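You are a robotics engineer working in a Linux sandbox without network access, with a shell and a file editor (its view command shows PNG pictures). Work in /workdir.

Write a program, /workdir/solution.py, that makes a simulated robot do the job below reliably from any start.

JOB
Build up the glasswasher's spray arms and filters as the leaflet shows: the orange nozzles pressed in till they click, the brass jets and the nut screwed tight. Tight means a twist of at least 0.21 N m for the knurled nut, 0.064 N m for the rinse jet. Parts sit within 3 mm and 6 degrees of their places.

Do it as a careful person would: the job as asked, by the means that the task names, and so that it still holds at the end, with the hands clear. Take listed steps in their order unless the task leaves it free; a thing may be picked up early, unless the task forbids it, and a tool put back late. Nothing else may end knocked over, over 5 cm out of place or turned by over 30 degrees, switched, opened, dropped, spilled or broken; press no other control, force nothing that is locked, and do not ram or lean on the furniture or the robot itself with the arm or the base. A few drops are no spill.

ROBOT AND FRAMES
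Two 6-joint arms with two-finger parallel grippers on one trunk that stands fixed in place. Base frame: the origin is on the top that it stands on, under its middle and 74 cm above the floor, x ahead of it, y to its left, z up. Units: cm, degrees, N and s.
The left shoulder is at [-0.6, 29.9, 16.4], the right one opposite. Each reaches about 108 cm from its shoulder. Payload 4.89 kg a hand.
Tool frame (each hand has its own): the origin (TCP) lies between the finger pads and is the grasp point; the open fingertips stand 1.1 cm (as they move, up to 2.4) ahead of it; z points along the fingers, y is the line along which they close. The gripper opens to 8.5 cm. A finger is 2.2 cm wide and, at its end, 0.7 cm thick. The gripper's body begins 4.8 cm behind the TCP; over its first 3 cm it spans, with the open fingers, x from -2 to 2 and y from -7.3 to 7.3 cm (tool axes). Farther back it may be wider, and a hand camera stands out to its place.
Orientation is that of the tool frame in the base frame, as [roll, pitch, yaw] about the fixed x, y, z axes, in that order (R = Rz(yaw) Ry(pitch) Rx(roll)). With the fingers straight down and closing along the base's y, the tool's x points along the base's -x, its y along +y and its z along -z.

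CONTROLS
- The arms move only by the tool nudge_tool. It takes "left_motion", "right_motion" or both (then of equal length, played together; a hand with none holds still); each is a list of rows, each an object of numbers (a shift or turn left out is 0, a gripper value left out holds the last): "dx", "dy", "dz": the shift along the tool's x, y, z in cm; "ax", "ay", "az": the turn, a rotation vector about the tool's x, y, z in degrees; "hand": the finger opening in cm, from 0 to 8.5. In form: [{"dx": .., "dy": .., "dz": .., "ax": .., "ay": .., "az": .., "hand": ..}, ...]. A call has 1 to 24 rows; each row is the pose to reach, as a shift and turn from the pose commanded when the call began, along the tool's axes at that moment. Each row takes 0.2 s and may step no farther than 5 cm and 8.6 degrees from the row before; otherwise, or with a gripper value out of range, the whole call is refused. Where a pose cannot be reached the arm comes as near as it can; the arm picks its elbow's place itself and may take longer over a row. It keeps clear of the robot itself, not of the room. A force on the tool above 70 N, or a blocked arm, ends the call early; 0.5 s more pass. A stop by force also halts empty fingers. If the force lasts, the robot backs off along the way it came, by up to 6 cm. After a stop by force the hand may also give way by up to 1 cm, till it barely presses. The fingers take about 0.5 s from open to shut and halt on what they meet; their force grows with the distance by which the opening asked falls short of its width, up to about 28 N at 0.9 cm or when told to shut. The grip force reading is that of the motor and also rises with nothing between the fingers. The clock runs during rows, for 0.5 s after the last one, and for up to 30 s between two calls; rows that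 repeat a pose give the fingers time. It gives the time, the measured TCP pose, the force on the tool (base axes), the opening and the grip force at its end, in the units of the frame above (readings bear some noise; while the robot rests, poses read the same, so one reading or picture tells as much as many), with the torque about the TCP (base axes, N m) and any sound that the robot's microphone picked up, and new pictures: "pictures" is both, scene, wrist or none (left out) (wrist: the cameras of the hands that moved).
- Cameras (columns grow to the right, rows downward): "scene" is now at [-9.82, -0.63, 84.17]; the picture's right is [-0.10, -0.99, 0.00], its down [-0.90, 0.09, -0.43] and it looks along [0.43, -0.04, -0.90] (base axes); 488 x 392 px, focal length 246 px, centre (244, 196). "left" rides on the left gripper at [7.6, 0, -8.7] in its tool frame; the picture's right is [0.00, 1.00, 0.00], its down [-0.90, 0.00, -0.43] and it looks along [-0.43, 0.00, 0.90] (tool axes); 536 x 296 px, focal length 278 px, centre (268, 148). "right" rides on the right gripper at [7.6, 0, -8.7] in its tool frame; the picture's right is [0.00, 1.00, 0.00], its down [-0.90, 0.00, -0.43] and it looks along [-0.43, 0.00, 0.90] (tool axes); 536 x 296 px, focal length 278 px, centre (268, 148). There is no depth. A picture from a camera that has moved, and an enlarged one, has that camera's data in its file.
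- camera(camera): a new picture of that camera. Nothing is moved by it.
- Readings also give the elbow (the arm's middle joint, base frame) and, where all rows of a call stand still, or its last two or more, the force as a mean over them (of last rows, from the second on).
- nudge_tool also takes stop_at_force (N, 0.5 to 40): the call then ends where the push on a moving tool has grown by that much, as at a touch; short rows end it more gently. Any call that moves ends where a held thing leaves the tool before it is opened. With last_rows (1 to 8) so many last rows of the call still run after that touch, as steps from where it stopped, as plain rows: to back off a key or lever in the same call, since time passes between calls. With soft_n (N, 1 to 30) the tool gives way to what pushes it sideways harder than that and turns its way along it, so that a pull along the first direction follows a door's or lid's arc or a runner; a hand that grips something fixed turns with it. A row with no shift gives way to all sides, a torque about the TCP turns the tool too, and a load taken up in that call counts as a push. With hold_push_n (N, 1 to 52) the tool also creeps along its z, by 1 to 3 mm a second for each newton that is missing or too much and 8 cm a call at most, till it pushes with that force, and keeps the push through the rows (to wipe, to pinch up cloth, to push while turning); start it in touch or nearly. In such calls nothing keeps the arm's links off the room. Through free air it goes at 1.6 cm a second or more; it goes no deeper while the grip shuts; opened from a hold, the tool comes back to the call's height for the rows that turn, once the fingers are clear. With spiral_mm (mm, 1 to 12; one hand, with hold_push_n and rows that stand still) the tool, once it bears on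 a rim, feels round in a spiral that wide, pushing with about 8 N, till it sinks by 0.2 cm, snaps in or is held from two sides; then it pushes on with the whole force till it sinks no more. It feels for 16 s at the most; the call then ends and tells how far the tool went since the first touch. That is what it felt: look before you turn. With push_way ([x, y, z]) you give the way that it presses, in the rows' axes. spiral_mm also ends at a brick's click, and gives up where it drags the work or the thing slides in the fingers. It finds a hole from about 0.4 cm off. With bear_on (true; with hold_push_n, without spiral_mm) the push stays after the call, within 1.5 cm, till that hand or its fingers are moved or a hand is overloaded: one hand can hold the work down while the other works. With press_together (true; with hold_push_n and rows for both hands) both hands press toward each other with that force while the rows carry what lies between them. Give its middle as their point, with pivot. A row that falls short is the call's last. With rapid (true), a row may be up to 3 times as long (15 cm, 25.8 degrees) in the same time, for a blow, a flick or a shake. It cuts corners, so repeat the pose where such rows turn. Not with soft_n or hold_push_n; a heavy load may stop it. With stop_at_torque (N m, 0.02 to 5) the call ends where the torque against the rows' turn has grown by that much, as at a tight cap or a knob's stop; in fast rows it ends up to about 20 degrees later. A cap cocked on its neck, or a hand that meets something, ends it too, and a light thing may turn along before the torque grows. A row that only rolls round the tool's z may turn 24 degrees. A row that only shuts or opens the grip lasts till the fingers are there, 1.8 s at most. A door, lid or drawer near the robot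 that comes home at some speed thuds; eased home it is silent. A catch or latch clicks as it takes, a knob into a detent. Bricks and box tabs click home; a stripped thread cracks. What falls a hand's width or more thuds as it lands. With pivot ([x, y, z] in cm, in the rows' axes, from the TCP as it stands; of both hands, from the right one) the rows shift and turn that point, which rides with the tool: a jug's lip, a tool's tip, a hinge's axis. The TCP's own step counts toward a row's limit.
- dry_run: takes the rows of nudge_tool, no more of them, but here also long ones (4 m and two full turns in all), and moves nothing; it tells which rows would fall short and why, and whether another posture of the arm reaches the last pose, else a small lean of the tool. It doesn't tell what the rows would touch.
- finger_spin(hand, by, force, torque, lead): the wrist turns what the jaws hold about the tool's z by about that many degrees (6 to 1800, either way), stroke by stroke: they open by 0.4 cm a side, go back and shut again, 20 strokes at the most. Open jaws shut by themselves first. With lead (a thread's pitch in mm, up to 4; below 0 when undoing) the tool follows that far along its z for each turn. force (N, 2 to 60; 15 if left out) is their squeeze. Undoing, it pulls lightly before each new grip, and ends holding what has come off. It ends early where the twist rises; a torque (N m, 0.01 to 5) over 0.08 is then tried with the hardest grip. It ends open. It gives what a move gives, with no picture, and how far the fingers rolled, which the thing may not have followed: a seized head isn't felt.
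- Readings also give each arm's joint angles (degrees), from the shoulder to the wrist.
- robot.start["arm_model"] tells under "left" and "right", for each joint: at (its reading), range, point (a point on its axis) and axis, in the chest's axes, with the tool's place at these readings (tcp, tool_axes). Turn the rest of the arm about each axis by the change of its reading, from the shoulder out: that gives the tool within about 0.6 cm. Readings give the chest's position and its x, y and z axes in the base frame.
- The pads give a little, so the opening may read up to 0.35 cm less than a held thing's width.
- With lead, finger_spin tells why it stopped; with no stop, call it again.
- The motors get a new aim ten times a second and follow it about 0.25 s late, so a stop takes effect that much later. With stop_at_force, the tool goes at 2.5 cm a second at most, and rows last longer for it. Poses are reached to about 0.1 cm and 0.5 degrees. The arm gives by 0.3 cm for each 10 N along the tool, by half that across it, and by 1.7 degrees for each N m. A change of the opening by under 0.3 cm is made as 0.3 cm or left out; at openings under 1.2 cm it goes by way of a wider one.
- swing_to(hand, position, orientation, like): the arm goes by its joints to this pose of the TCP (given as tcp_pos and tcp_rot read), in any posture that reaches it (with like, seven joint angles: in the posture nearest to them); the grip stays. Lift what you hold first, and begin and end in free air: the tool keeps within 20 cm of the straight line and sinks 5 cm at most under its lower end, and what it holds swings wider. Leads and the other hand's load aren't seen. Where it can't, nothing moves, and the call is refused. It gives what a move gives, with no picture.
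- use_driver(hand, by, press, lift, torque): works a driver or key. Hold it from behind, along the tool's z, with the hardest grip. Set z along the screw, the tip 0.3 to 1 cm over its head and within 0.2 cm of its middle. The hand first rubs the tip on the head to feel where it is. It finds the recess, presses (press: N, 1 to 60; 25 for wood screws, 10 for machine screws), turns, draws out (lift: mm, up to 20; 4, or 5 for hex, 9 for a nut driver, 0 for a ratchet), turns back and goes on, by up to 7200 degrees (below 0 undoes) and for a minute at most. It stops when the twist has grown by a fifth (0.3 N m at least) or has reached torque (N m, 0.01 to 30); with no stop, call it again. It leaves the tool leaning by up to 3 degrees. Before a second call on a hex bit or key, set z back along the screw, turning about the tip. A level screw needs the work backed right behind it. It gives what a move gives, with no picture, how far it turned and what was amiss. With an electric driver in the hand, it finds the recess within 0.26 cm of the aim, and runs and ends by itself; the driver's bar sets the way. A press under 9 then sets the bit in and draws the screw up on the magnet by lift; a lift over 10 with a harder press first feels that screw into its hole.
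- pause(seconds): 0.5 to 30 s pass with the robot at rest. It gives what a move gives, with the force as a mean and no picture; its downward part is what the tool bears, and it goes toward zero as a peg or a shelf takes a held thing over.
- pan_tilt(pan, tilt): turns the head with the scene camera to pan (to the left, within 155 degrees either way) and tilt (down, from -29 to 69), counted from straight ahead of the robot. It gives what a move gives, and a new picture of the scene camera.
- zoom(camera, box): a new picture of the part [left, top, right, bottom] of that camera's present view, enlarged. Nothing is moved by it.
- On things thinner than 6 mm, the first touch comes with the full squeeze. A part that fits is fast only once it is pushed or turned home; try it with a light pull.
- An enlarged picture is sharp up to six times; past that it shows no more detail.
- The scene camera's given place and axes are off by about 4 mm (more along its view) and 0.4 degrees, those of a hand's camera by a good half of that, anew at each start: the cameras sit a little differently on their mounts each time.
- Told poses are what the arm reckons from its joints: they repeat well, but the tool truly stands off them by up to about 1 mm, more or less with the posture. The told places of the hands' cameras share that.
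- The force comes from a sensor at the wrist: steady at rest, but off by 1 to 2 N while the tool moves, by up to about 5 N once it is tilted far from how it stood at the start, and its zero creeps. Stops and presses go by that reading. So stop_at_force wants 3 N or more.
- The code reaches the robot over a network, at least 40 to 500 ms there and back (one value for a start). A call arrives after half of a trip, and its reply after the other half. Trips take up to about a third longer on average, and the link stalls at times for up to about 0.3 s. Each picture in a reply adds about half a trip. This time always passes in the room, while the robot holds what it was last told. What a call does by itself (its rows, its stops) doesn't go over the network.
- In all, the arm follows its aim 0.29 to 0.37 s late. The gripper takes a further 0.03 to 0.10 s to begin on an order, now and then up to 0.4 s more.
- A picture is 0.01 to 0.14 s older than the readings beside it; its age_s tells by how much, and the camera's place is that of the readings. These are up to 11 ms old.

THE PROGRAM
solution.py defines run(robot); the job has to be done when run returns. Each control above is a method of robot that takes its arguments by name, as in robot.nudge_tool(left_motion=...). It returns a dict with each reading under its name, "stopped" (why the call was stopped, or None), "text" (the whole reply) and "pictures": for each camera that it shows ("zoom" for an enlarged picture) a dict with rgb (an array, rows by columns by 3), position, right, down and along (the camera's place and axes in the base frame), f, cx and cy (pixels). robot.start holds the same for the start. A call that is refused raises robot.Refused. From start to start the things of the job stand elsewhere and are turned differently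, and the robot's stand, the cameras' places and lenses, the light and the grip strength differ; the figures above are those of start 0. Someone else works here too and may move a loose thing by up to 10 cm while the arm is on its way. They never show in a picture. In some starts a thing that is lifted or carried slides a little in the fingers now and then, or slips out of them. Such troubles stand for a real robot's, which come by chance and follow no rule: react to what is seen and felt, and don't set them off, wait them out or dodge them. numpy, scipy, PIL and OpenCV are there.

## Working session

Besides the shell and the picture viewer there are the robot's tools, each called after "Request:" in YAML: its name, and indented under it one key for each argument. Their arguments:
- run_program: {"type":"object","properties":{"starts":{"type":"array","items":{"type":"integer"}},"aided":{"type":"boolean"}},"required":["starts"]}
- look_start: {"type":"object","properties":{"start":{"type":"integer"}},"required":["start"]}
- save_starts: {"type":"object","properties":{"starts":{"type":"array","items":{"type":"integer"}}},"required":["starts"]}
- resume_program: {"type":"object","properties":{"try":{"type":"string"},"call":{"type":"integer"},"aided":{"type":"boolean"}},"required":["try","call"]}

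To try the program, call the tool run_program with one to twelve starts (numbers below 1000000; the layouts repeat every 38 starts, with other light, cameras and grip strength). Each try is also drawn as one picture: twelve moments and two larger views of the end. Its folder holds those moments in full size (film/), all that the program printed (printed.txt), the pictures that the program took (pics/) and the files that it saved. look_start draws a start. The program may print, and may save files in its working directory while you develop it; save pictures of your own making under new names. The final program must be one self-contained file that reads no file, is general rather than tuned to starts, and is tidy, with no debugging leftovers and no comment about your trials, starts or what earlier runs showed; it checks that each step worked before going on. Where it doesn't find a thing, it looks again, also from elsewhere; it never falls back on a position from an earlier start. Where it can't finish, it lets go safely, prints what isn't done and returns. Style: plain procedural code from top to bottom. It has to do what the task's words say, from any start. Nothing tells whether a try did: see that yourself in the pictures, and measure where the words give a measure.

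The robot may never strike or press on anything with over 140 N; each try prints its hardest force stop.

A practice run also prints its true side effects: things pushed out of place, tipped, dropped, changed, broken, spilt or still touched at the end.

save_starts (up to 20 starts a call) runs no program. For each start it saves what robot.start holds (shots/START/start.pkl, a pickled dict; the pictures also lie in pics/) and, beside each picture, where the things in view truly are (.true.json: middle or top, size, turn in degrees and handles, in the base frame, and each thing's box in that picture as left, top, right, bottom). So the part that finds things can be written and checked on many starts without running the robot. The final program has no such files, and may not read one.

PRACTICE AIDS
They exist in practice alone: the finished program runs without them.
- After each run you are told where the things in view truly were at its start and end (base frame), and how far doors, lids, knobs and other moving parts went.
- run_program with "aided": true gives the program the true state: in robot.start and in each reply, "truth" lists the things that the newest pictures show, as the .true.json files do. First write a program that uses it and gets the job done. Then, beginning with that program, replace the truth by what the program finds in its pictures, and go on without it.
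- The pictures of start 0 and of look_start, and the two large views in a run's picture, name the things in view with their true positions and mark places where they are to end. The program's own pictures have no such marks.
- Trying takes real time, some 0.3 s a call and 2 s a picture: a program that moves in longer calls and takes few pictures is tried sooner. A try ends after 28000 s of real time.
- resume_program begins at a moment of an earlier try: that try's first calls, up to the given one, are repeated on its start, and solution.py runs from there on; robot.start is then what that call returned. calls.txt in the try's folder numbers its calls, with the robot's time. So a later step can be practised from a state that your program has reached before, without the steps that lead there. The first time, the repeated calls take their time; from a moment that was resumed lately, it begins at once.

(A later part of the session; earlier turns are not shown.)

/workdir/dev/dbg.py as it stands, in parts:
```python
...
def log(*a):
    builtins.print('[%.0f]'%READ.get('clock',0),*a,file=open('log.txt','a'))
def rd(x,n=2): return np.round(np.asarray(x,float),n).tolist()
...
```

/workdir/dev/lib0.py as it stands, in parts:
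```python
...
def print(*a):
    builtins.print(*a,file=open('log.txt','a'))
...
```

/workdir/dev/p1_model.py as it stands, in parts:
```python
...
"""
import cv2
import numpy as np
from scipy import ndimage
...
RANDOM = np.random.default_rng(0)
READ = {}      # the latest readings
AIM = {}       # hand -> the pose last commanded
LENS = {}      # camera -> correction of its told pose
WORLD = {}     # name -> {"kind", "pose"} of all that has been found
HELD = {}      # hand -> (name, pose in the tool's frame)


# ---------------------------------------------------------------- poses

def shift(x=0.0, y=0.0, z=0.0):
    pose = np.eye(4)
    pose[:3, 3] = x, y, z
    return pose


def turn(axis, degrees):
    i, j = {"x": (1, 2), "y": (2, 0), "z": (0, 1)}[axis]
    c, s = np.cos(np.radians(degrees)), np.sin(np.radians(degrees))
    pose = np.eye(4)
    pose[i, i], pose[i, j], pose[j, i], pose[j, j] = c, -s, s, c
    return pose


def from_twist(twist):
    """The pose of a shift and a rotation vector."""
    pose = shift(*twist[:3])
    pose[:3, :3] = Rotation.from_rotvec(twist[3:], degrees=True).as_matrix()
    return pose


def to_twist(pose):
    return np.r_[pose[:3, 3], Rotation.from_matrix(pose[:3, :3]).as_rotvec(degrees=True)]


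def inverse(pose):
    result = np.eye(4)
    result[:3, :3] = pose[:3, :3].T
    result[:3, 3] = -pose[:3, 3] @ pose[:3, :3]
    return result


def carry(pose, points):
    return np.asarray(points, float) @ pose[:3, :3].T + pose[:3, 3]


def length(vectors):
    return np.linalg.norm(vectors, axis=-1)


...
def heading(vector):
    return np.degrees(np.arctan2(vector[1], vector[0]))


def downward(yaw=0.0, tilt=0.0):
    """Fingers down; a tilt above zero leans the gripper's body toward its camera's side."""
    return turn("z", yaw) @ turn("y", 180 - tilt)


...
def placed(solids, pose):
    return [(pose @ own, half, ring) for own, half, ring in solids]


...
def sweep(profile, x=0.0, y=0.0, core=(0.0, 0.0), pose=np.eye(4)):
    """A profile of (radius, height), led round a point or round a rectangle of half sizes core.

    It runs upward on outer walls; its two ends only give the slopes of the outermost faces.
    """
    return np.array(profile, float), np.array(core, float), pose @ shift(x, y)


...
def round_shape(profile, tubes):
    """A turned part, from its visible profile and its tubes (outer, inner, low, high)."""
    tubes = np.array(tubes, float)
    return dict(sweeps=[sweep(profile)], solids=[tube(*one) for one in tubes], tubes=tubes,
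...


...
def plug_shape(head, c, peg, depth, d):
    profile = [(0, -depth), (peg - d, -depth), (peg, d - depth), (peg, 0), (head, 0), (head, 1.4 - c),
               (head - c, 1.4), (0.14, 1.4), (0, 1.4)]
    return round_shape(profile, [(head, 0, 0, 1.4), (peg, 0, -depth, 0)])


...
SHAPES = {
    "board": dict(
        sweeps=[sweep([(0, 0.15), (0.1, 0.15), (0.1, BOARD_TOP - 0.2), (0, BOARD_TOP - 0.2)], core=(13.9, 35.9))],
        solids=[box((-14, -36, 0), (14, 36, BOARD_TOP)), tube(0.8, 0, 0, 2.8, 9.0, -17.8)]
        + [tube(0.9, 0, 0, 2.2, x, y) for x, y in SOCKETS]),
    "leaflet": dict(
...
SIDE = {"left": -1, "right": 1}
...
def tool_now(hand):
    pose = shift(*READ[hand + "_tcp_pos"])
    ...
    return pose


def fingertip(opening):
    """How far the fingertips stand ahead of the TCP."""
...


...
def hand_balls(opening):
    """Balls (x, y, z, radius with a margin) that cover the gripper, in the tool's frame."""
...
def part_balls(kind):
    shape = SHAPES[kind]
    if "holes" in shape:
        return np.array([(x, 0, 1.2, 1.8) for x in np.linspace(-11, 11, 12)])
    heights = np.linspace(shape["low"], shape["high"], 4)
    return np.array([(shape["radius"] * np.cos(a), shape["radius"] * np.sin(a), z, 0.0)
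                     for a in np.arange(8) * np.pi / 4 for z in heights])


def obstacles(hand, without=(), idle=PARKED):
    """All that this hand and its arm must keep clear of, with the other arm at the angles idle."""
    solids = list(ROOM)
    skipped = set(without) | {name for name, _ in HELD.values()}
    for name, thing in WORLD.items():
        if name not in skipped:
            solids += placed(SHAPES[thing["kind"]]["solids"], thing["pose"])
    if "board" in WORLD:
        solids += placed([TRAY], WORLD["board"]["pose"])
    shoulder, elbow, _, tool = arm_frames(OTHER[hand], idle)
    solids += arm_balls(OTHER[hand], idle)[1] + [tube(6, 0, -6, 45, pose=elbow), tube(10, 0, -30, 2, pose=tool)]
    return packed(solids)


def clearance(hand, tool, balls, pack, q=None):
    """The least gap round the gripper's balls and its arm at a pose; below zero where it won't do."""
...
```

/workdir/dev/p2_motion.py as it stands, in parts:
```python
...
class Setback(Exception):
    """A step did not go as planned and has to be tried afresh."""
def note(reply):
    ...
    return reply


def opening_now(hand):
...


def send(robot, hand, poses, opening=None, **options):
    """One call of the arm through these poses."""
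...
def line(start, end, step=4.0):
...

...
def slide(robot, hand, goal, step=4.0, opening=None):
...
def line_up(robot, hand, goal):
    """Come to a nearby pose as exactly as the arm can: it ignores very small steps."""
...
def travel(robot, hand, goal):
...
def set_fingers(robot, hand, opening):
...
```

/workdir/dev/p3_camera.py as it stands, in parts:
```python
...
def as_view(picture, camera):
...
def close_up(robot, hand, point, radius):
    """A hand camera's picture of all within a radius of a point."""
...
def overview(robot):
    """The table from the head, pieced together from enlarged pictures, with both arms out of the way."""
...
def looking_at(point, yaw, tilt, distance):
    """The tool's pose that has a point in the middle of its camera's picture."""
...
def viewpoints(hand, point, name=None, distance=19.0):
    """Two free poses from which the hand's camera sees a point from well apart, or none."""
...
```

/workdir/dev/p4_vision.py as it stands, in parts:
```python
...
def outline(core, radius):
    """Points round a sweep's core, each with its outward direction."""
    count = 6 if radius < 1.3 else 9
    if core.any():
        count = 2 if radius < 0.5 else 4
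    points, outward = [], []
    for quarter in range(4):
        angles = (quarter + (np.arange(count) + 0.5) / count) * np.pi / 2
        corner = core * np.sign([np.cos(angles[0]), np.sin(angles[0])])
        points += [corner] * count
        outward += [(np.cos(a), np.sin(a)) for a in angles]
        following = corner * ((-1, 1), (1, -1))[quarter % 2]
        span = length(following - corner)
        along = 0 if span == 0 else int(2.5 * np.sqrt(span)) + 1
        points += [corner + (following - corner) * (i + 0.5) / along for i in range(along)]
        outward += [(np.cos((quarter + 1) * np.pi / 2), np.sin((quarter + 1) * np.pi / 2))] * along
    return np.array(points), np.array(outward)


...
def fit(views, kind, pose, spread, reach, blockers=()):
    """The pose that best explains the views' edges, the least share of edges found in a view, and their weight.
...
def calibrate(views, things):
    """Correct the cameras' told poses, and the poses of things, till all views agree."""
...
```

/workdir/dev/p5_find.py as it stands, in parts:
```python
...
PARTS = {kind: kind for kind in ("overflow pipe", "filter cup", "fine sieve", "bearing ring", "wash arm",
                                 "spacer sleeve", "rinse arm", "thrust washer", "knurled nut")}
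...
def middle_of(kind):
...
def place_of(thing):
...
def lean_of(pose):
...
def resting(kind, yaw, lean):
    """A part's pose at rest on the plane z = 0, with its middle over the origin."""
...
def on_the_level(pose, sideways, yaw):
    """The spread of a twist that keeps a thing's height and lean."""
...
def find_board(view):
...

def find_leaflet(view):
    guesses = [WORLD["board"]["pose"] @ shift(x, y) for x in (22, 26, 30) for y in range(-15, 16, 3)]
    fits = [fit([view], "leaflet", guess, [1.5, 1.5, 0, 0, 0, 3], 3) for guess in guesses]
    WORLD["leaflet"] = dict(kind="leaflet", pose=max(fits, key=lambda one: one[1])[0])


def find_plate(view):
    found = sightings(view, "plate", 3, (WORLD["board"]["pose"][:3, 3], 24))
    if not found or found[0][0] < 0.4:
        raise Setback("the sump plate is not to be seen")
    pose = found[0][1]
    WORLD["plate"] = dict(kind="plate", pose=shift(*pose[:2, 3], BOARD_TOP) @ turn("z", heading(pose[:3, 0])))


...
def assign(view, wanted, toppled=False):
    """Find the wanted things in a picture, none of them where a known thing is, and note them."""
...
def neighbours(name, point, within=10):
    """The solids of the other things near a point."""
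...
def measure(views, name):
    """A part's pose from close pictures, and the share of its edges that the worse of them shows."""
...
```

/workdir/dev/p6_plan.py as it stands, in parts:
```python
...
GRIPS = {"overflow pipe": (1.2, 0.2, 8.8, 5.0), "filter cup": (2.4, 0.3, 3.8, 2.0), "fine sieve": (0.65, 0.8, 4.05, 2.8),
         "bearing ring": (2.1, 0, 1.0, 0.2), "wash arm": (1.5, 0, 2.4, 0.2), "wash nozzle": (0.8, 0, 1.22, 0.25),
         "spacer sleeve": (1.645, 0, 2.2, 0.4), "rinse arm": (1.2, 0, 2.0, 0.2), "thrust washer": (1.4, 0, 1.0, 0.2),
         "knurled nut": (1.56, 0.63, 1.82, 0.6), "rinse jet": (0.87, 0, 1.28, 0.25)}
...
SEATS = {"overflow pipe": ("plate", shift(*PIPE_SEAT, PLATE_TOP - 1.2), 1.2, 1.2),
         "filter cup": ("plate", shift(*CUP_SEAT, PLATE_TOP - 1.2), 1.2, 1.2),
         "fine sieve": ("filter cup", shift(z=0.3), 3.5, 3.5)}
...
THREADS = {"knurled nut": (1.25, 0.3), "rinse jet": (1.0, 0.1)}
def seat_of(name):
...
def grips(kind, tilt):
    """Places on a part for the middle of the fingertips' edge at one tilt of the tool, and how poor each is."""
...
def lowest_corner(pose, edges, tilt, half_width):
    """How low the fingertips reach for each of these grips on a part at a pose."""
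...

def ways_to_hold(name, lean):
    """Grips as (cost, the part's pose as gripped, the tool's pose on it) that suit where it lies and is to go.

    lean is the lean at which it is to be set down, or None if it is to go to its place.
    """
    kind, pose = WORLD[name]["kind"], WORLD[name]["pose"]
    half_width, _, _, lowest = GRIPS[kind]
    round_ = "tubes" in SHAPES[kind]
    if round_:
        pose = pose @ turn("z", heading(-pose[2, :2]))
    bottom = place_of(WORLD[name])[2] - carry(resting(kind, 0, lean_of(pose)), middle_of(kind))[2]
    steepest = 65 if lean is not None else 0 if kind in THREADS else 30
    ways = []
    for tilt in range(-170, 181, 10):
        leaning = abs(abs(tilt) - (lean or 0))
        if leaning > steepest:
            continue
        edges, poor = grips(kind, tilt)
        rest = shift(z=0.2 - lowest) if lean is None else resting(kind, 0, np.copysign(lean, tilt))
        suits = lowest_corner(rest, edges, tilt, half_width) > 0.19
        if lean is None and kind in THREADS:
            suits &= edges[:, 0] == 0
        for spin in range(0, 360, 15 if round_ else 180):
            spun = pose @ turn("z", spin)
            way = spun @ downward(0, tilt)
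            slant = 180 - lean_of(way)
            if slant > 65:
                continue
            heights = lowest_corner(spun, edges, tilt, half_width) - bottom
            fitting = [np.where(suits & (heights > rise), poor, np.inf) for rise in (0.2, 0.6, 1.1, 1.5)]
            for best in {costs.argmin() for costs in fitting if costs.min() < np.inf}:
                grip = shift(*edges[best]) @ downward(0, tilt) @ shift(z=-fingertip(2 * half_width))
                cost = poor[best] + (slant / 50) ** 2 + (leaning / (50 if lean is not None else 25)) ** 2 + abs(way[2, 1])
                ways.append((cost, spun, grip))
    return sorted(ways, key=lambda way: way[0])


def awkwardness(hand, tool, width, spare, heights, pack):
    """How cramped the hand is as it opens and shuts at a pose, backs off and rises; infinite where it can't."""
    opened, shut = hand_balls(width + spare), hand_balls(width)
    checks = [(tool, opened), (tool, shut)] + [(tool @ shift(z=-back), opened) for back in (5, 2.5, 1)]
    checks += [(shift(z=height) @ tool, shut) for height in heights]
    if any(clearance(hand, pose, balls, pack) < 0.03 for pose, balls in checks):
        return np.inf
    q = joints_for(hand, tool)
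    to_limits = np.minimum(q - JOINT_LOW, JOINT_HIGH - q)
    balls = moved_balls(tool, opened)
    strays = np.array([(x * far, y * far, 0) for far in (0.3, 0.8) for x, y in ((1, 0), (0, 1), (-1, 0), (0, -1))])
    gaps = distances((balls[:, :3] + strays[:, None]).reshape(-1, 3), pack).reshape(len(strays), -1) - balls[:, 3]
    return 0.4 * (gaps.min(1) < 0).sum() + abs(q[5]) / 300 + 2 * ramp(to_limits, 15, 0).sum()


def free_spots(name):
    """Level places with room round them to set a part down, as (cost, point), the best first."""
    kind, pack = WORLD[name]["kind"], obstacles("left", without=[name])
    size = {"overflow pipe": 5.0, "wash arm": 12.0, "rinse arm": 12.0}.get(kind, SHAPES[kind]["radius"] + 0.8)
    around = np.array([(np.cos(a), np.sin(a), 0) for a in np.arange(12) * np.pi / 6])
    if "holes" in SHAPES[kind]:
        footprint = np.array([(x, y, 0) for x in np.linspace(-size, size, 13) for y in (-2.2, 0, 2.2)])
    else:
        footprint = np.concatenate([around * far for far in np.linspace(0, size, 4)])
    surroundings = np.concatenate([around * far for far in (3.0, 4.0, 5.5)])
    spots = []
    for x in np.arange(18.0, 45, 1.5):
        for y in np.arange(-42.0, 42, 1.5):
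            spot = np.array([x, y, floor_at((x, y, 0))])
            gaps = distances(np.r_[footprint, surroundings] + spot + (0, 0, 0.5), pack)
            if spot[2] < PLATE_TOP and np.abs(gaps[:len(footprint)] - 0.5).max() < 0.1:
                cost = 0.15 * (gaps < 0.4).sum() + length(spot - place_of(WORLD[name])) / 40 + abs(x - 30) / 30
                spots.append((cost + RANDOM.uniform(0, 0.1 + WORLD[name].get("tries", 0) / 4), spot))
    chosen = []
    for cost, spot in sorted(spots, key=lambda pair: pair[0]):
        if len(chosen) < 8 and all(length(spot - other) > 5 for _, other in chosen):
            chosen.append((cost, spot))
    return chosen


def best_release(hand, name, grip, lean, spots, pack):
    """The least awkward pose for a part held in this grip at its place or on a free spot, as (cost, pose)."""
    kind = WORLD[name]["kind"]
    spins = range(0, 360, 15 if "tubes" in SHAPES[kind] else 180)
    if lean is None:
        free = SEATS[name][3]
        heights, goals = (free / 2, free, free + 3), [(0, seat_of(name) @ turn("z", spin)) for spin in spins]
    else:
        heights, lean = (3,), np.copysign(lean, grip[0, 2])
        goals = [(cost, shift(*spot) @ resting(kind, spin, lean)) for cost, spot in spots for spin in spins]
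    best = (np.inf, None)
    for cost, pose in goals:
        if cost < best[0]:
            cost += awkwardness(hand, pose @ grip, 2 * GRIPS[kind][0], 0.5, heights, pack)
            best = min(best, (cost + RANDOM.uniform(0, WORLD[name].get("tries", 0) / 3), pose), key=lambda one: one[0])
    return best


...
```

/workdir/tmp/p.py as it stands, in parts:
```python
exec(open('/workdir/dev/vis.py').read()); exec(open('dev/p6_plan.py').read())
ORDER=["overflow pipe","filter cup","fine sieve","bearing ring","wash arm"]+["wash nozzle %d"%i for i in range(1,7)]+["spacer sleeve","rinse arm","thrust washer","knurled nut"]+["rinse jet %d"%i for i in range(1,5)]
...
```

```bash
cd /workdir; python3 - <<'E'
p=open('dev/p1_model.py').read()
p=p.replace('''               (head - c, 1.4), (0.14, 1.4), (0, 1.4)]
    return round_shape(profile, [(head, 0, 0, 1.4), (peg, 0, -depth, 0)])''','''               (head - c, 1.4), (0, 1.4)]
    shape = round_shape(profile, [(head, 0, 0, 1.4), (peg, 0, -depth, 0)])
    shape["sweeps"].append(sweep([(0.5, 1.4), (0.14, 1.4), (0, 1.4)]))
    return shape''')
a=p.index('    heights = np.linspace(shape["low"], shape["high"], 4)'); b=p.index('def obstacles')
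p=p[:a]+'''    return np.array([(outer * np.cos(a), outer * np.sin(a), z, 0.0) for outer, _, low, high in shape["tubes"]
                     for a in np.arange(12) * np.pi / 6 for z in np.linspace(low, high, int(high - low) // 2 + 2)])


'''+p[b:]
open('dev/p1_model.py','w').write(p)
p=open('dev/p4_vision.py').read()
p=p.replace('count = 6 if radius < 1.3 else 9','count = 2 if radius < 0.2 else 6 if radius < 1.3 else 9')
open('dev/p4_vision.py','w').write(p)

p=open('dev/p6_plan.py').read()
a=p.index('def ways_to_hold'); b=p.index('def awkwardness')
p=p[:a]+'''def ways_to_hold(name, lean):
    """Grips across a part that suit both where it lies and the lean at which it is to be set down.

    The lean is None for its place. Each way has a cost, the part's pose as gripped, the tool's pose on it,
    the width between the fingers and the part's pose as it is to rest.
    """
    kind, pose = WORLD[name]["kind"], WORLD[name]["pose"]
    half_width, _, _, lowest = GRIPS[kind]
    round_ = "tubes" in SHAPES[kind]
    if round_:
        pose = pose @ turn("z", heading(-pose[2, :2]))
    bottom = place_of(WORLD[name])[2] - carry(resting(kind, 0, lean_of(pose)), middle_of(kind))[2]
    steepest = 65 if lean is not None else 0 if kind in THREADS else 30
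    for tilt in range(-170, 181, 10):
        last_slant = abs(abs(tilt) - (lean or 0))
        if last_slant > steepest:
            continue
        edges, poor = grips(kind, tilt)
        rest = np.eye(4) if lean is None else resting(kind, 0, np.copysign(lean, tilt))
        suits = lowest_corner(rest, edges, tilt, half_width) > (lowest if lean is None else 0.2) - 0.01
        if lean is None and kind in THREADS:
            suits &= edges[:, 0] == 0
        for spin in range(0, 360, 15 if round_ else 180):
            spun = pose @ turn("z", spin)
            way = spun @ downward(0, tilt)
            slant = 180 - lean_of(way)
            if slant > 65:
                continue
            heights = lowest_corner(spun, edges, tilt, half_width) - bottom
            fitting = [np.where(suits & (heights > rise), poor, np.inf) for rise in (0.19, 0.6, 1.1, 1.5)]
            for best in {costs.argmin() for costs in fitting if costs.min() < np.inf}:
                cost = poor[best] + (slant / 50) ** 2 + (last_slant / (25 if lean is None else 50)) ** 2 + abs(way[2, 1])
                grip = shift(*edges[best]) @ downward(0, tilt) @ shift(z=-fingertip(2 * half_width))
                yield dict(cost=cost, pose=spun, grip=grip, width=2 * half_width, rest=rest)


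def ways_to_shift(name):
    """Grips from above on any two sides of a part, good enough to move it into the open as it lies."""
    kind, pose, middle = WORLD[name]["kind"], WORLD[name]["pose"], place_of(WORLD[name])
    points = carry(pose, part_balls(kind)[:, :3])
    foot = np.r_[middle[:2], points[:, 2].min()]
    low = max(0.25, middle[2] - foot[2] - 1.0)
    for yaw in range(0, 360, 15):
        across = (points - foot) @ downward(yaw)[:3, 1]
        oblique = abs(np.sin(2 * np.arcsin(np.clip(pose[:3, 2] @ downward(yaw)[:3, 1], -1, 1))))
        for tilt, aside, rise in itertools.product((0, -15, 15), (0, -0.6, 0.6), (0, 0.3)):
            edge = foot + (0, 0, low + rise + 1.1 * abs(np.sin(np.radians(tilt))))
            if np.ptp(across) < 7.2 and edge[2] < middle[2] - 0.15:
                tool = (shift(*edge) @ downward(yaw, tilt)
                        @ shift(aside, (across.min() + across.max()) / 2, -fingertip(np.ptp(across))))
                yield dict(cost=1.5 * oblique + np.ptp(across) / 2 + abs(tilt) / 15 + 2 * abs(aside) + 3 * rise, pose=pose,
                           grip=inverse(pose) @ tool, width=np.ptp(across), rest=shift(*-foot) @ pose)


'''+p[b:]
a=p.index('def best_release')
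p=p[:a]+'''def unrest(name):
    """A chance cost that grows with each setback, so that the next try goes another way."""
    return RANDOM.uniform(0, TRIES.get(name, 0) / 3)


def best_release(hand, name, way, spots, packs):
    """The least awkward pose for a held part on one of these spots, or with none at its place, as (cost, pose)."""
    kind = WORLD[name]["kind"]
    spins = range(0, 360, 15 if "tubes" in SHAPES[kind] else 180)
    if spots is None:
        free = SEATS[name][3]
        heights, goals = (free / 2, free, free + 3), [(0, seat_of(name) @ turn("z", spin)) for spin in spins]
    else:
        heights = (3,)
        goals = [(cost, shift(*spot) @ turn("z", spin) @ way["rest"]) for cost, spot in spots for spin in spins]
    best = (np.inf, None)
    for cost, pose in goals:
        if cost < best[0]:
            cost += awkwardness(hand, pose @ way["grip"], way["width"], 0.5, heights, packs[hand]) + unrest(name)
        if cost < best[0] and abs(lean_of(pose) - 90) < 35:
            next_grip = shift(*carry(pose, middle_of(kind))) @ downward(heading(-pose[:3, 2]), 30) @ shift(z=-2.5)
            cost += min(awkwardness(either, next_grip, 2 * GRIPS[kind][0], 1.2, (), packs[either]) for either in SIDE)
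        if cost < best[0]:
            best = cost, pose
    return best


def best_move(name, ways, spots, hands):
    """The cheapest of these ways, completed by the hand, the fingers' spare opening and the part's goal; or None."""
    packs = {hand: obstacles(hand, without=[name]) for hand in SIDE}
    best, releases = dict(cost=np.inf), {}
    for way, hand in itertools.product(sorted(ways, key=lambda one: one["cost"]), hands):
        for spare, penalty in ((1.2, 0), (0.6, 1)):
            cost = way["cost"] + penalty + unrest(name)
            if cost < best["cost"]:
                cost += awkwardness(hand, way["pose"] @ way["grip"], way["width"], spare, (3,), packs[hand])
            if cost < best["cost"]:
                key = hand, way["grip"].round(2).tobytes()
                if key not in releases:
                    releases[key] = best_release(hand, name, way, spots, packs)
                if cost + releases[key][0] < best["cost"]:
                    best = dict(way, cost=cost + releases[key][0], hand=hand, spare=spare, goal=releases[key][1],
                                final=spots is None)
    return best if "hand" in best else None


def plan_move(name, hands=tuple(SIDE)):
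    """How to take a part to its place, or else a step nearer: upright, on its side or just into the open."""
    move = best_move(name, ways_to_hold(name, None), None, hands)
    spots = [] if move else free_spots(name)
    move = move or best_move(name, ways_to_hold(name, 0), spots, hands)
    if "tubes" in SHAPES[WORLD[name]["kind"]]:
        if lean_of(WORLD[name]["pose"]) > 125:
            move = move or best_move(name, ways_to_hold(name, 90), spots, hands)
        move = move or best_move(name, ways_to_shift(name), spots, hands)
    if not move:
        raise Setback("there is no room to grip the %s" % WORLD[name]["kind"])
    return move
'''
p=p.replace('RANDOM.uniform(0, 0.1 + WORLD[name].get("tries", 0) / 4)','unrest(name)')
open('dev/p6_plan.py','w').write(p)
p=open('dev/p1_model.py').read()
p=p.replace('import cv2\n','import itertools\n\nimport cv2\n')
p=p.replace('''in the tool's frame)

''','''in the tool's frame)
TRIES = {}     # name -> setbacks so far

''',1)
open('dev/p1_model.py','w').write(p)
E
export OMP_NUM_THREADS=1 OPENBLAS_NUM_THREADS=1; (python3 tmp/p.py 0 3 5 6 7 > tmp/1.txt 2>&1 &) ; python3 tmp/p.py 8 11 13 16 17 > tmp/2.txt 2>&1; sleep 15; cat tmp/1.txt tmp/2.txt | python3 -c "
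import sys
for l in sys.stdin:
    P=l.strip().split(' | '); print(P[0][:8], ' | '.join(p for p in P if 'FAIL' in p or '[' in p or p.count(':')>2 or any(float(x.split('[')[0].split()[0])>5.5 for x in p.split(':')[1:])))"
```

```text
0 22s pi nozz(10,3;90) r105/15:3.3 r-60/30:4.2 r0/0:1.2 | nozz(15,-3;90) r90/0:4.7 l-60/30:4.2 l0/0:1.2 | nozz(10,16;90) r90/0:2.2 r-60/30:4.2 r0/0:1.1 | nozz(15,-27;180) l180/0:2.2 l180/0:0.8 l180/0:0.8 l180/0:0.8 | nozz(19,27;90) r90/0:1.8 r-50/40:3.7 r0/0:1.1 | jet(15,-9;90) r-60/30:6.1 l0/0:1.0
3 27s pi nozz(15,11;90) r90/0:4.8[5s] r-60/30:4.1 r0/0:1.2 | nozz(14,-25;90) l90/0:2.7 l-60/30:3.9 l0/0:1.2 | nozz(11,1;90) l105/15:3.0 l-60/30:3.9 l0/0:1.1 | nozz(15,7;90) r90/0:2.7[5s] r-60/30:4.1 r0/0:1.2 | nozz(20,5;90) r90/0:2.8 r-60/30:4.1 r0/0:1.1 | jet(18,-4;90) r-60/30:6.8 r0/0:1.0
5 38s pi nozz(11,-8;90) r90/0:3.4[11s] l-50/40:4.2 r0/0:1.2 | nozz(15,-6;90) l90/0:4.0[11s] l-60/30:4.0 l0/0:1.1 | nozz(11,10;90) r90/0:2.3[5s] r-60/30:4.1 r0/0:1.1 | nozz(20,1;90) l-60/30:7.5 r0/0:1.2 | nozz(22,-30;90) l-60/30:6.1 l0/0:1.2
6 12s pi nozz(25,-10;90) l90/15:3.4 l-50/40:3.6 l0/0:1.2 | nozz(21,23;90) r-60/30:5.8 r0/0:1.1
7 22s pi nozz(15,-7;90) r90/0:4.4[7s] r-60/30:4.0 r0/0:1.2 | nozz(18,-5;90) l90/0:3.5 r-60/30:4.1 l0/0:1.2 | nozz(22,6;90) r90/0:2.8 r-60/30:3.8 r0/0:1.2 | nozz(19,-33;90) l90/0:2.2 l-60/30:4.0 l0/0:1.1 | nozz(16,3;114) FAIL
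8 24s pi siev(19,-36;33) l30/16:5.9 | nozz(11,0;90) r91/15:3.4 r-50/40:3.7 r0/0:1.2 | nozz(22,-19;90) l90/0:2.6 l-60/30:4.5 l0/0:1.1 | nozz(15,-4;90) r90/0:2.8[6s] r-60/30:4.1 r0/0:1.1 | nozz(11,-8;90) l50/40:6.2 l0/0:1.1 | jet(15,-31;90) l90/0:3.0 l-60/30:4.6 l0/0:1.0 | jet(22,-28;90) l90/0:2.1 r-60/30:4.3 l0/0:1.0
11 20s p nozz(15,11;90) r90/0:3.0 r-60/30:4.2 r0/0:1.2 | nozz(19,-17;90) l90/0:3.9 r30/60:5.0 l0/0:1.2 | nozz(22,35;90) r90/0:2.1 r50/40:3.6 r0/0:1.1 | nozz(12,-13;90) l-60/30:9.2 r0/0:1.1 | jet(12,-28;180) r-150/30:6.2 l-50/40:4.5 l0/0:1.0 | jet(13,-33;180) r-150/30:6.9 l-40/50:4.1 l0/0:1.0
13 28s p nozz(13,-28;90) l90/0:2.4[6s] r-60/30:4.1 l0/0:1.2 | nozz(17,2;90) r90/0:2.1 r-60/30:4.0 r0/0:1.2 | nozz(17,-6;90) r90/0:2.2[5s] l-50/40:3.9 l0/0:1.1 | nozz(13,-20;90) l90/0:2.0 l-50/40:3.6 l0/0:1.1 | jet(20,-16;90) l90/0:2.2 l-60/30:4.2 l0/0:1.0
16 23s p nozz(21,-33;90) l90/0:2.1 l-60/30:3.9 l0/0:1.2 | nozz(18,-20;90) l90/0:1.9 l-60/30:3.8 l0/0:1.2 | nozz(11,-16;90) l-60/30:7.1 l0/0:1.1 | nozz(17,5;90) r90/0:2.0 l-60/30:4.1 r0/0:1.1 | nozz(17,16;90) r90/0:1.9 r-60/30:4.2 r0/0:1.1 | jet(12,-10;90) l90/0:3.6[6s] r50/40:4.6 r0/0:1.0
17 15s p nozz(15,-6;90) l90/0:3.5 r50/40:4.0 l0/0:1.2 | nozz(18,18;90) r90/0:2.6 r-60/30:4.8 l0/0:1.1 | nozz(13,11;90) r90/0:2.1 r-60/30:4.1 r0/0:1.1 | jet(15,-9;90) r-60/30:5.6 l0/0:1.0
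```

```bash
cd /workdir; sed -i 's/ways_to_hold(name, 90), spots/ways_to_hold(name, 115), spots/' dev/p6_plan.py
cat > dev/p7_job.py <<'E'


# ---------------------------------------------------------------- looking closely

def size_of(kind):
    shape = SHAPES[kind]
    return 12.3 if "holes" in shape else np.hypot(shape["radius"], (shape["high"] - shape["low"]) / 2)


def calibrate_hand(robot, hand):
    """Find how a hand's camera sits on its mount, from the plate seen all round; gives the plate's pose."""
    point, views = carry(WORLD["plate"]["pose"], (0, 0, 7)), []
    for yaw, tilt in ((-150, 0), (-90, 10), (-30, -25), (0, 15), (30, 0), (90, -10), (150, 0)):
        tool = looking_at(point, yaw, tilt, 26)
        if clearance(hand, tool, hand_balls(8.5), obstacles(hand)) > 1:
            travel(robot, hand, tool)
            views.append(close_up(robot, hand, point, 12))
    if len(views) < 3:
        raise Setback("there is no room to look at the plate")
    plate = dict(kind="plate", pose=fit(views, "plate", WORLD["plate"]["pose"], [0.6, 0.6, 0, 0, 0, 1], 1.5)[0])
    calibrate(views, [(plate, [0.5, 0.5, 0.03, 0.03, 0.03, 1])])
    if fit(views, "plate", plate["pose"], [0.1, 0.1, 0, 0, 0, 0.1], 0)[1] < 0.4:
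        raise Setback("the pictures of the plate don't agree")
    return plate["pose"]


def first_survey(robot):
    view = overview(robot)
    find_board(view)
    find_leaflet(view)
    find_plate(view)
    left, right = (calibrate_hand(robot, hand) for hand in SIDE)
    WORLD["plate"]["pose"] = left @ from_twist(to_twist(inverse(left) @ right) / 2)
    calibrate([view], [(WORLD["plate"], [0.01] * 6), (WORLD["board"], [1, 1, 0.03, 0.03, 0.03, 1])])
    find_leaflet(view)
    assign(view, list(PARTS))


def locate(robot, name, hand):
    """Measure a loose part from two sides, if possible with this hand."""
    kind, point = WORLD[name]["kind"], place_of(WORLD[name])
    options = {either: viewpoints(either, point, name, 18 + size_of(kind) / 2) for either in SIDE}
    hand = min(SIDE, key=lambda either: options[either][0] + 3 * (either != hand))
    if options[hand][1] is None:
        raise Setback("there is no room to look at the %s" % kind)
    views = []
    for tool in options[hand][1:]:
        travel(robot, hand, tool)
        views.append(close_up(robot, hand, point, size_of(kind) + 1.2))
    pose, match = measure(views, name)
    log("located", name, rd(carry(pose, middle_of(kind))), rd(lean_of(pose)), rd(match))  #D
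    if match < 0.55:
        raise Setback("the %s is not where it was" % kind)
    WORLD[name]["pose"] = pose


def look_again(robot, hand, name):
    """A loose part's pose as the hand sees it from where it is."""
    thing = WORLD[name]
    kind, pose, point = thing["kind"], thing["pose"], place_of(thing)
    view = close_up(robot, hand, point, size_of(kind) + 0.8)
    spread = on_the_level(pose, 0.2, 1.0 if "holes" in SHAPES[kind] else 3.0)
    pose, match, _ = fit([view], kind, pose, spread + np.r_[[0.02] * 3, 0.3, 0.3, 0], 0.5, neighbours(name, point))
    log("again", rd(to_twist(inverse(thing["pose"]) @ pose)), rd(match))  #D
    if match < 0.55:
        raise Setback("the %s has moved" % kind)
    return pose


def check_hold(robot, hand):
    """Measure how the held part sits in the fingers."""
    name, in_hand = HELD[hand]
    kind, pose = WORLD[name]["kind"], tool_now(hand) @ in_hand
    view = close_up(robot, hand, carry(pose, middle_of(kind)), min(size_of(kind), 6.0) + 0.8)
    pose, match, _ = fit([view], kind, pose, [0.3, 0.12, 0.2, 1, 5, 0.5 * ("holes" in SHAPES[kind])], 0.7)
    log("hold", rd(to_twist(inverse(tool_now(hand) @ in_hand) @ pose)), rd(match))  #D
    if match < 0.5:
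        raise Setback("the %s is askew in the fingers" % kind)
    HELD[hand] = name, inverse(tool_now(hand)) @ pose


def check_seat(robot, hand, name):
    """Measure the thing that takes a part, close round the part's place."""
    carrier, _, rim, _ = SEATS[name]
    thing, kind = WORLD[carrier], PARTS[name]
    point = carry(seat_of(name), (0, 0, rim + SHAPES[kind]["low"]))
    blockers = neighbours(carrier, point, 14)
    if hand in HELD:
        blockers += placed(SHAPES[kind]["solids"], tool_now(hand) @ HELD[hand][1])
    for radius, spread, reach in ((12, [0.4, 0.4, 0.05, 0.2, 0.2, 0.5], 1.0), (3.2, [0.1, 0.1, 0.05, 0.1, 0.1, 0.1], 0.25)):
        view = close_up(robot, hand, point, radius)
        pose, match, _ = fit([view], thing["kind"], thing["pose"], spread, reach, blockers)
        log("seat", carrier, radius, rd(carry(pose @ inverse(thing["pose"]), point) - point, 3), rd(to_twist(inverse(thing["pose"]) @ pose)[3:]), rd(match))  #D
        if match < 0.45:
            raise Setback("the %s is not where it was" % carrier)
        thing["pose"] = pose


# ---------------------------------------------------------------- handling

def feel_toward(robot, hand, goal, force, step, **options):
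    """Move slowly toward a pose; tells whether a push of that force ended the move."""
    poses = line(AIM[hand], goal, step) + [goal]
    return any(send(robot, hand, poses[first:first + 24], stop_at_force=force, **options)["stopped"]
               for first in range(0, len(poses), 24))


def pick_up(robot, name):
    """Take a part in the grip that suits its next move, and give that move."""
    locate(robot, name, plan_move(name)["hand"])
    move = plan_move(name)
    hand, kind, width = move["hand"], WORLD[name]["kind"], move["width"]
    log("PLAN", name, hand, "final" if move["final"] else rd(move["goal"][:3, 3]), "lean", rd(lean_of(move["goal"]), 0), "slant", rd(180 - lean_of(move["pose"] @ move["grip"]), 0), rd(180 - lean_of(move["goal"] @ move["grip"]), 0), "spare", move["spare"], "cost", rd(move["cost"]))  #D
    set_fingers(robot, hand, width + move["spare"])
    travel(robot, hand, move["pose"] @ move["grip"] @ shift(z=-5))
    tool = look_again(robot, hand, name) @ inverse(WORLD[name]["pose"]) @ move["pose"] @ move["grip"]
    slide(robot, hand, tool @ shift(z=-2.5), 1.5)
    if feel_toward(robot, hand, tool, 5, 0.25):
        raise Setback("the fingers met something on the way to the %s" % kind)
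    set_fingers(robot, hand, max(0, width - 1.5))
    if opening_now(hand) < 2 * GRIPS[kind][0] - 0.8:
        raise Setback("the fingers missed the %s" % kind)
    HELD[hand] = name, inverse(move["grip"])
    slide(robot, hand, shift(z=3) @ AIM[hand], 0.6)
    return move


def let_go(robot, hand):
    name, in_hand = HELD.pop(hand)
    WORLD[name]["pose"] = tool_now(hand) @ in_hand
    set_fingers(robot, hand, opening_now(hand) + 0.7)
    slide(robot, hand, AIM[hand] @ shift(z=-5), 0.5)


def set_down(robot, hand, goal):
    travel(robot, hand, shift(z=3) @ goal @ inverse(HELD[hand][1]))
    if lean_of(goal) < 1:
        check_hold(robot, hand)
    tool = goal @ inverse(HELD[hand][1])
    slide(robot, hand, shift(z=0.6) @ tool, 0.8)
    feel_toward(robot, hand, shift(z=-0.3) @ tool, 3, 0.06)
    log("set down", rd(tool_now(hand)[2, 3] - tool[2, 3]))  #D
    let_go(robot, hand)


def insert(robot, hand, goal):
    name = HELD[hand][0]
    kind, (_, _, rim, free) = PARTS[name], SEATS[name]
    spin = inverse(seat_of(name)) @ goal
    travel(robot, hand, shift(z=free + 3) @ goal @ inverse(HELD[hand][1]))
    check_hold(robot, hand)
    check_seat(robot, hand, name)
    tool = seat_of(name) @ spin @ inverse(HELD[hand][1])
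    line_up(robot, hand, shift(z=free + 0.4) @ tool)
    log("lined up", rd(tool_now(hand)[:3, 3] - tool[:3, 3], 3), READ[hand + "_wrist_force"])  #D
    for low, step in ((rim + 0.3, 0.2), (rim - 0.6, 0.06), (0.3, 0.25), (-1.0, 0.06)):
        if AIM[hand][2, 3] - tool[2, 3] > low + 0.15:
            hit = feel_toward(robot, hand, shift(z=low) @ tool, 6, step)
            log("  at", rd(tool_now(hand)[:3, 3] - tool[:3, 3], 3), hit)  #D
            if hit:
                break
    let_go(robot, hand)
    WORLD[name]["seated"] = True


def fit_part(robot, name):
    for _ in range(5):
        move = pick_up(robot, name)
        if move["final"]:
            return insert(robot, move["hand"], move["goal"])
        set_down(robot, move["hand"], move["goal"])


def begin(robot):
    note(robot.start)
    READ["wide"] = {hand: as_view(robot.start["pictures"][hand], hand) for hand in SIDE}
    for hand in SIDE:
        AIM[hand] = tool_now(hand)
        slide(robot, hand, shift(z=max(0, 45 - AIM[hand][2, 3])) @ AIM[hand])


ORDER = (["overflow pipe", "filter cup", "fine sieve", "bearing ring", "wash arm"]
         + ["wash nozzle %d" % i for i in range(1, 7)] + ["spacer sleeve", "rinse arm", "thrust washer", "knurled nut"]
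         + ["rinse jet %d" % i for i in range(1, 5)])
E
python3 - <<'E'
p=open('/workdir/dev/p5_find.py').read()
a=p.index('def find_leaflet'); b=p.index('def find_plate')
p=p[:a]+'''def find_leaflet(view):
    pose = WORLD["board"]["pose"] @ shift(26)
    for offsets, reach in (([(x, y) for x in (-4, 0, 4) for y in range(-15, 16, 3)], 3),
                           ([(x, 0) for x in np.arange(-3, 3.1, 0.5)], 0.7)):
        fits = [fit([view, view["whole"]], "leaflet", pose @ shift(*offset), [reach / 2] * 2 + [0, 0, 0, 2], reach)
                for offset in offsets]
        pose = max(fits, key=lambda one: one[2])[0]
    WORLD["leaflet"] = dict(kind="leaflet", pose=pose)


'''+p[b:]
open('/workdir/dev/p5_find.py','w').write(p)
E
cat >> dev/dbg.py <<'E'
STATE=None; CALLS=[0]; TRUTH={}
class Counted:
    def __init__(s,r): s.r=r; s.start=r.start; s.Refused=r.Refused
    def __getattr__(s,n):
        def call(**k):
            CALLS[0]+=1; out=getattr(s.r,n)(**k)
            if 'truth' in out: TRUTH['now']=out['truth']
            if n in('finger_spin',): log('   ',n,k,extra(out))
            return out
        return call
def extra(reply): return [l for l in reply['text'].split('\n') if not l.startswith(('left_','right_','chest','head','clock'))]
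def checkpoint(tag):
    log('== CHECKPOINT',CALLS[0],tag)
    wide={h:dict(v,rgb=np.zeros(v['rgb'].shape[:2]+(0,),'f4'),cache={}) for h,v in READ['wide'].items()}
    pickle.dump(dict(WORLD=WORLD,LENS=LENS,AIM=AIM,HELD=HELD,TRIES=TRIES,wide=wide,calls=CALLS[0],READ={k:v for k,v in READ.items() if k.startswith(('left','right'))}),open('state_%d.pkl'%CALLS[0],'wb'))
def restore(robot):
    if STATE is None: return False
    import base64; S=pickle.loads(base64.b64decode(STATE))
    for k in('WORLD','LENS','AIM','HELD','TRIES','READ'): globals()[k].update(S[k])
    note(robot.start); READ['wide']=S['wide']; CALLS[0]=S['calls']; return True
def truth_of(kind,near):
    T=[t for t in TRUTH.get('now',[]) if t['name']==kind]
    if not T: return None
    t=min(T,key=lambda t:length(t['centre']-near)); return t['centre'],t['tilt'],t['yaw']
E
cat > dev/mk.sh <<'E'
#!/bin/bash
# usage: mk.sh runfile [state.pkl]
cd /workdir/dev; cat p1_model.py dbg.py p2_motion.py p3_camera.py p4_vision.py p5_find.py p6_plan.py p7_job.py $1 > ../solution.py
cd ..; if [ -n "$2" ]; then echo "STATE='$(base64 -w0 $2)'" >> solution.py; fi; python3 -m py_compile solution.py
E
chmod +x dev/mk.sh
cat > dev/t8.py <<'E'
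def run(robot):
    robot=Counted(robot)
    if not restore(robot):
        begin(robot); first_survey(robot); log({n:rd(w['pose'][:3,3],1) for n,w in WORLD.items() if n not in PARTS}); checkpoint('survey')
    for name in ORDER[:5]:
        if WORLD[name].get('seated'): continue
        try: fit_part(robot,name)
        except Setback as e: log('SETBACK',e); return
        checkpoint(name)
E
dev/mk.sh t8.py
```

```text
(no output)
```

Request:
run_program:
  starts: [0]
  aided: true

```text
start 0: the program ran to its end; ended at 375 s after 157 calls; force stops 0; side effects: wa wash arm is still touched; picture: runs/016_start0/film.png
truly, at the start (base frame, cm): sump plate middle [30.9, 2.5, 8.9], turned -90.0 degrees; overflow pipe middle [41.7, -17.8, 5.7], turned -95.0 degrees; bearing ring middle [27.7, -29.2, 1.7], turned -12.0 degrees; wash arm middle [27.6, 20.1, 2.4], turned 179.0 degrees; spacer sleeve middle [37.0, -37.4, 1.1], turned -79.0 degrees; rinse arm middle [40.1, 31.5, 2.2], turned 5.0 degrees; thrust washer middle [53.2, -29.4, 0.5], turned 111.0 degrees; knurled nut middle [16.9, -18.7, 2.2], turned 53.0 degrees; wash nozzle middle [19.4, 26.7, 2.0], turned 1.0 degrees; spray arm leaflet middle [56.4, 1.0, 13.3], turned -90.0 degrees; blue parts board middle [30.5, 1.0, 1.4], turned -90.0 degrees
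truly, at the end (base frame, cm): sump plate middle [30.9, 2.5, 8.9], turned -90.0 degrees; filter cup middle [25.7, 12.0, 4.9], turned -167.0 degrees; fine sieve middle [25.7, 12.0, 5.5], turned 35.0 degrees; overflow pipe middle [24.3, -9.0, 7.5], turned -64.0 degrees; bearing ring middle [30.9, 2.5, 7.1], turned 33.0 degrees; wash arm middle [30.9, 2.6, 20.7], turned 90.0 degrees; spacer sleeve middle [37.0, -37.4, 1.1], turned -79.0 degrees; rinse arm middle [40.1, 31.5, 2.2], turned 5.0 degrees; thrust washer middle [53.2, -29.4, 0.5], turned 111.0 degrees; knurled nut middle [16.9, -18.7, 2.2], turned 53.0 degrees; wash nozzle middle [15.3, -3.0, 0.8], turned 36.0 degrees; wash nozzle middle [19.4, 26.8, 2.0], turned 82.0 degrees; wash nozzle middle [9.6, 3.2, 0.8], turned 7.0 degrees; wash nozzle middle [9.7, -5.1, 0.8], turned 81.0 degrees; wash nozzle middle [10.2, 15.8, 0.8], turned -56.0 degrees; wash nozzle middle [15.3, -27.0, 1.2], turned 67.0 degrees
```

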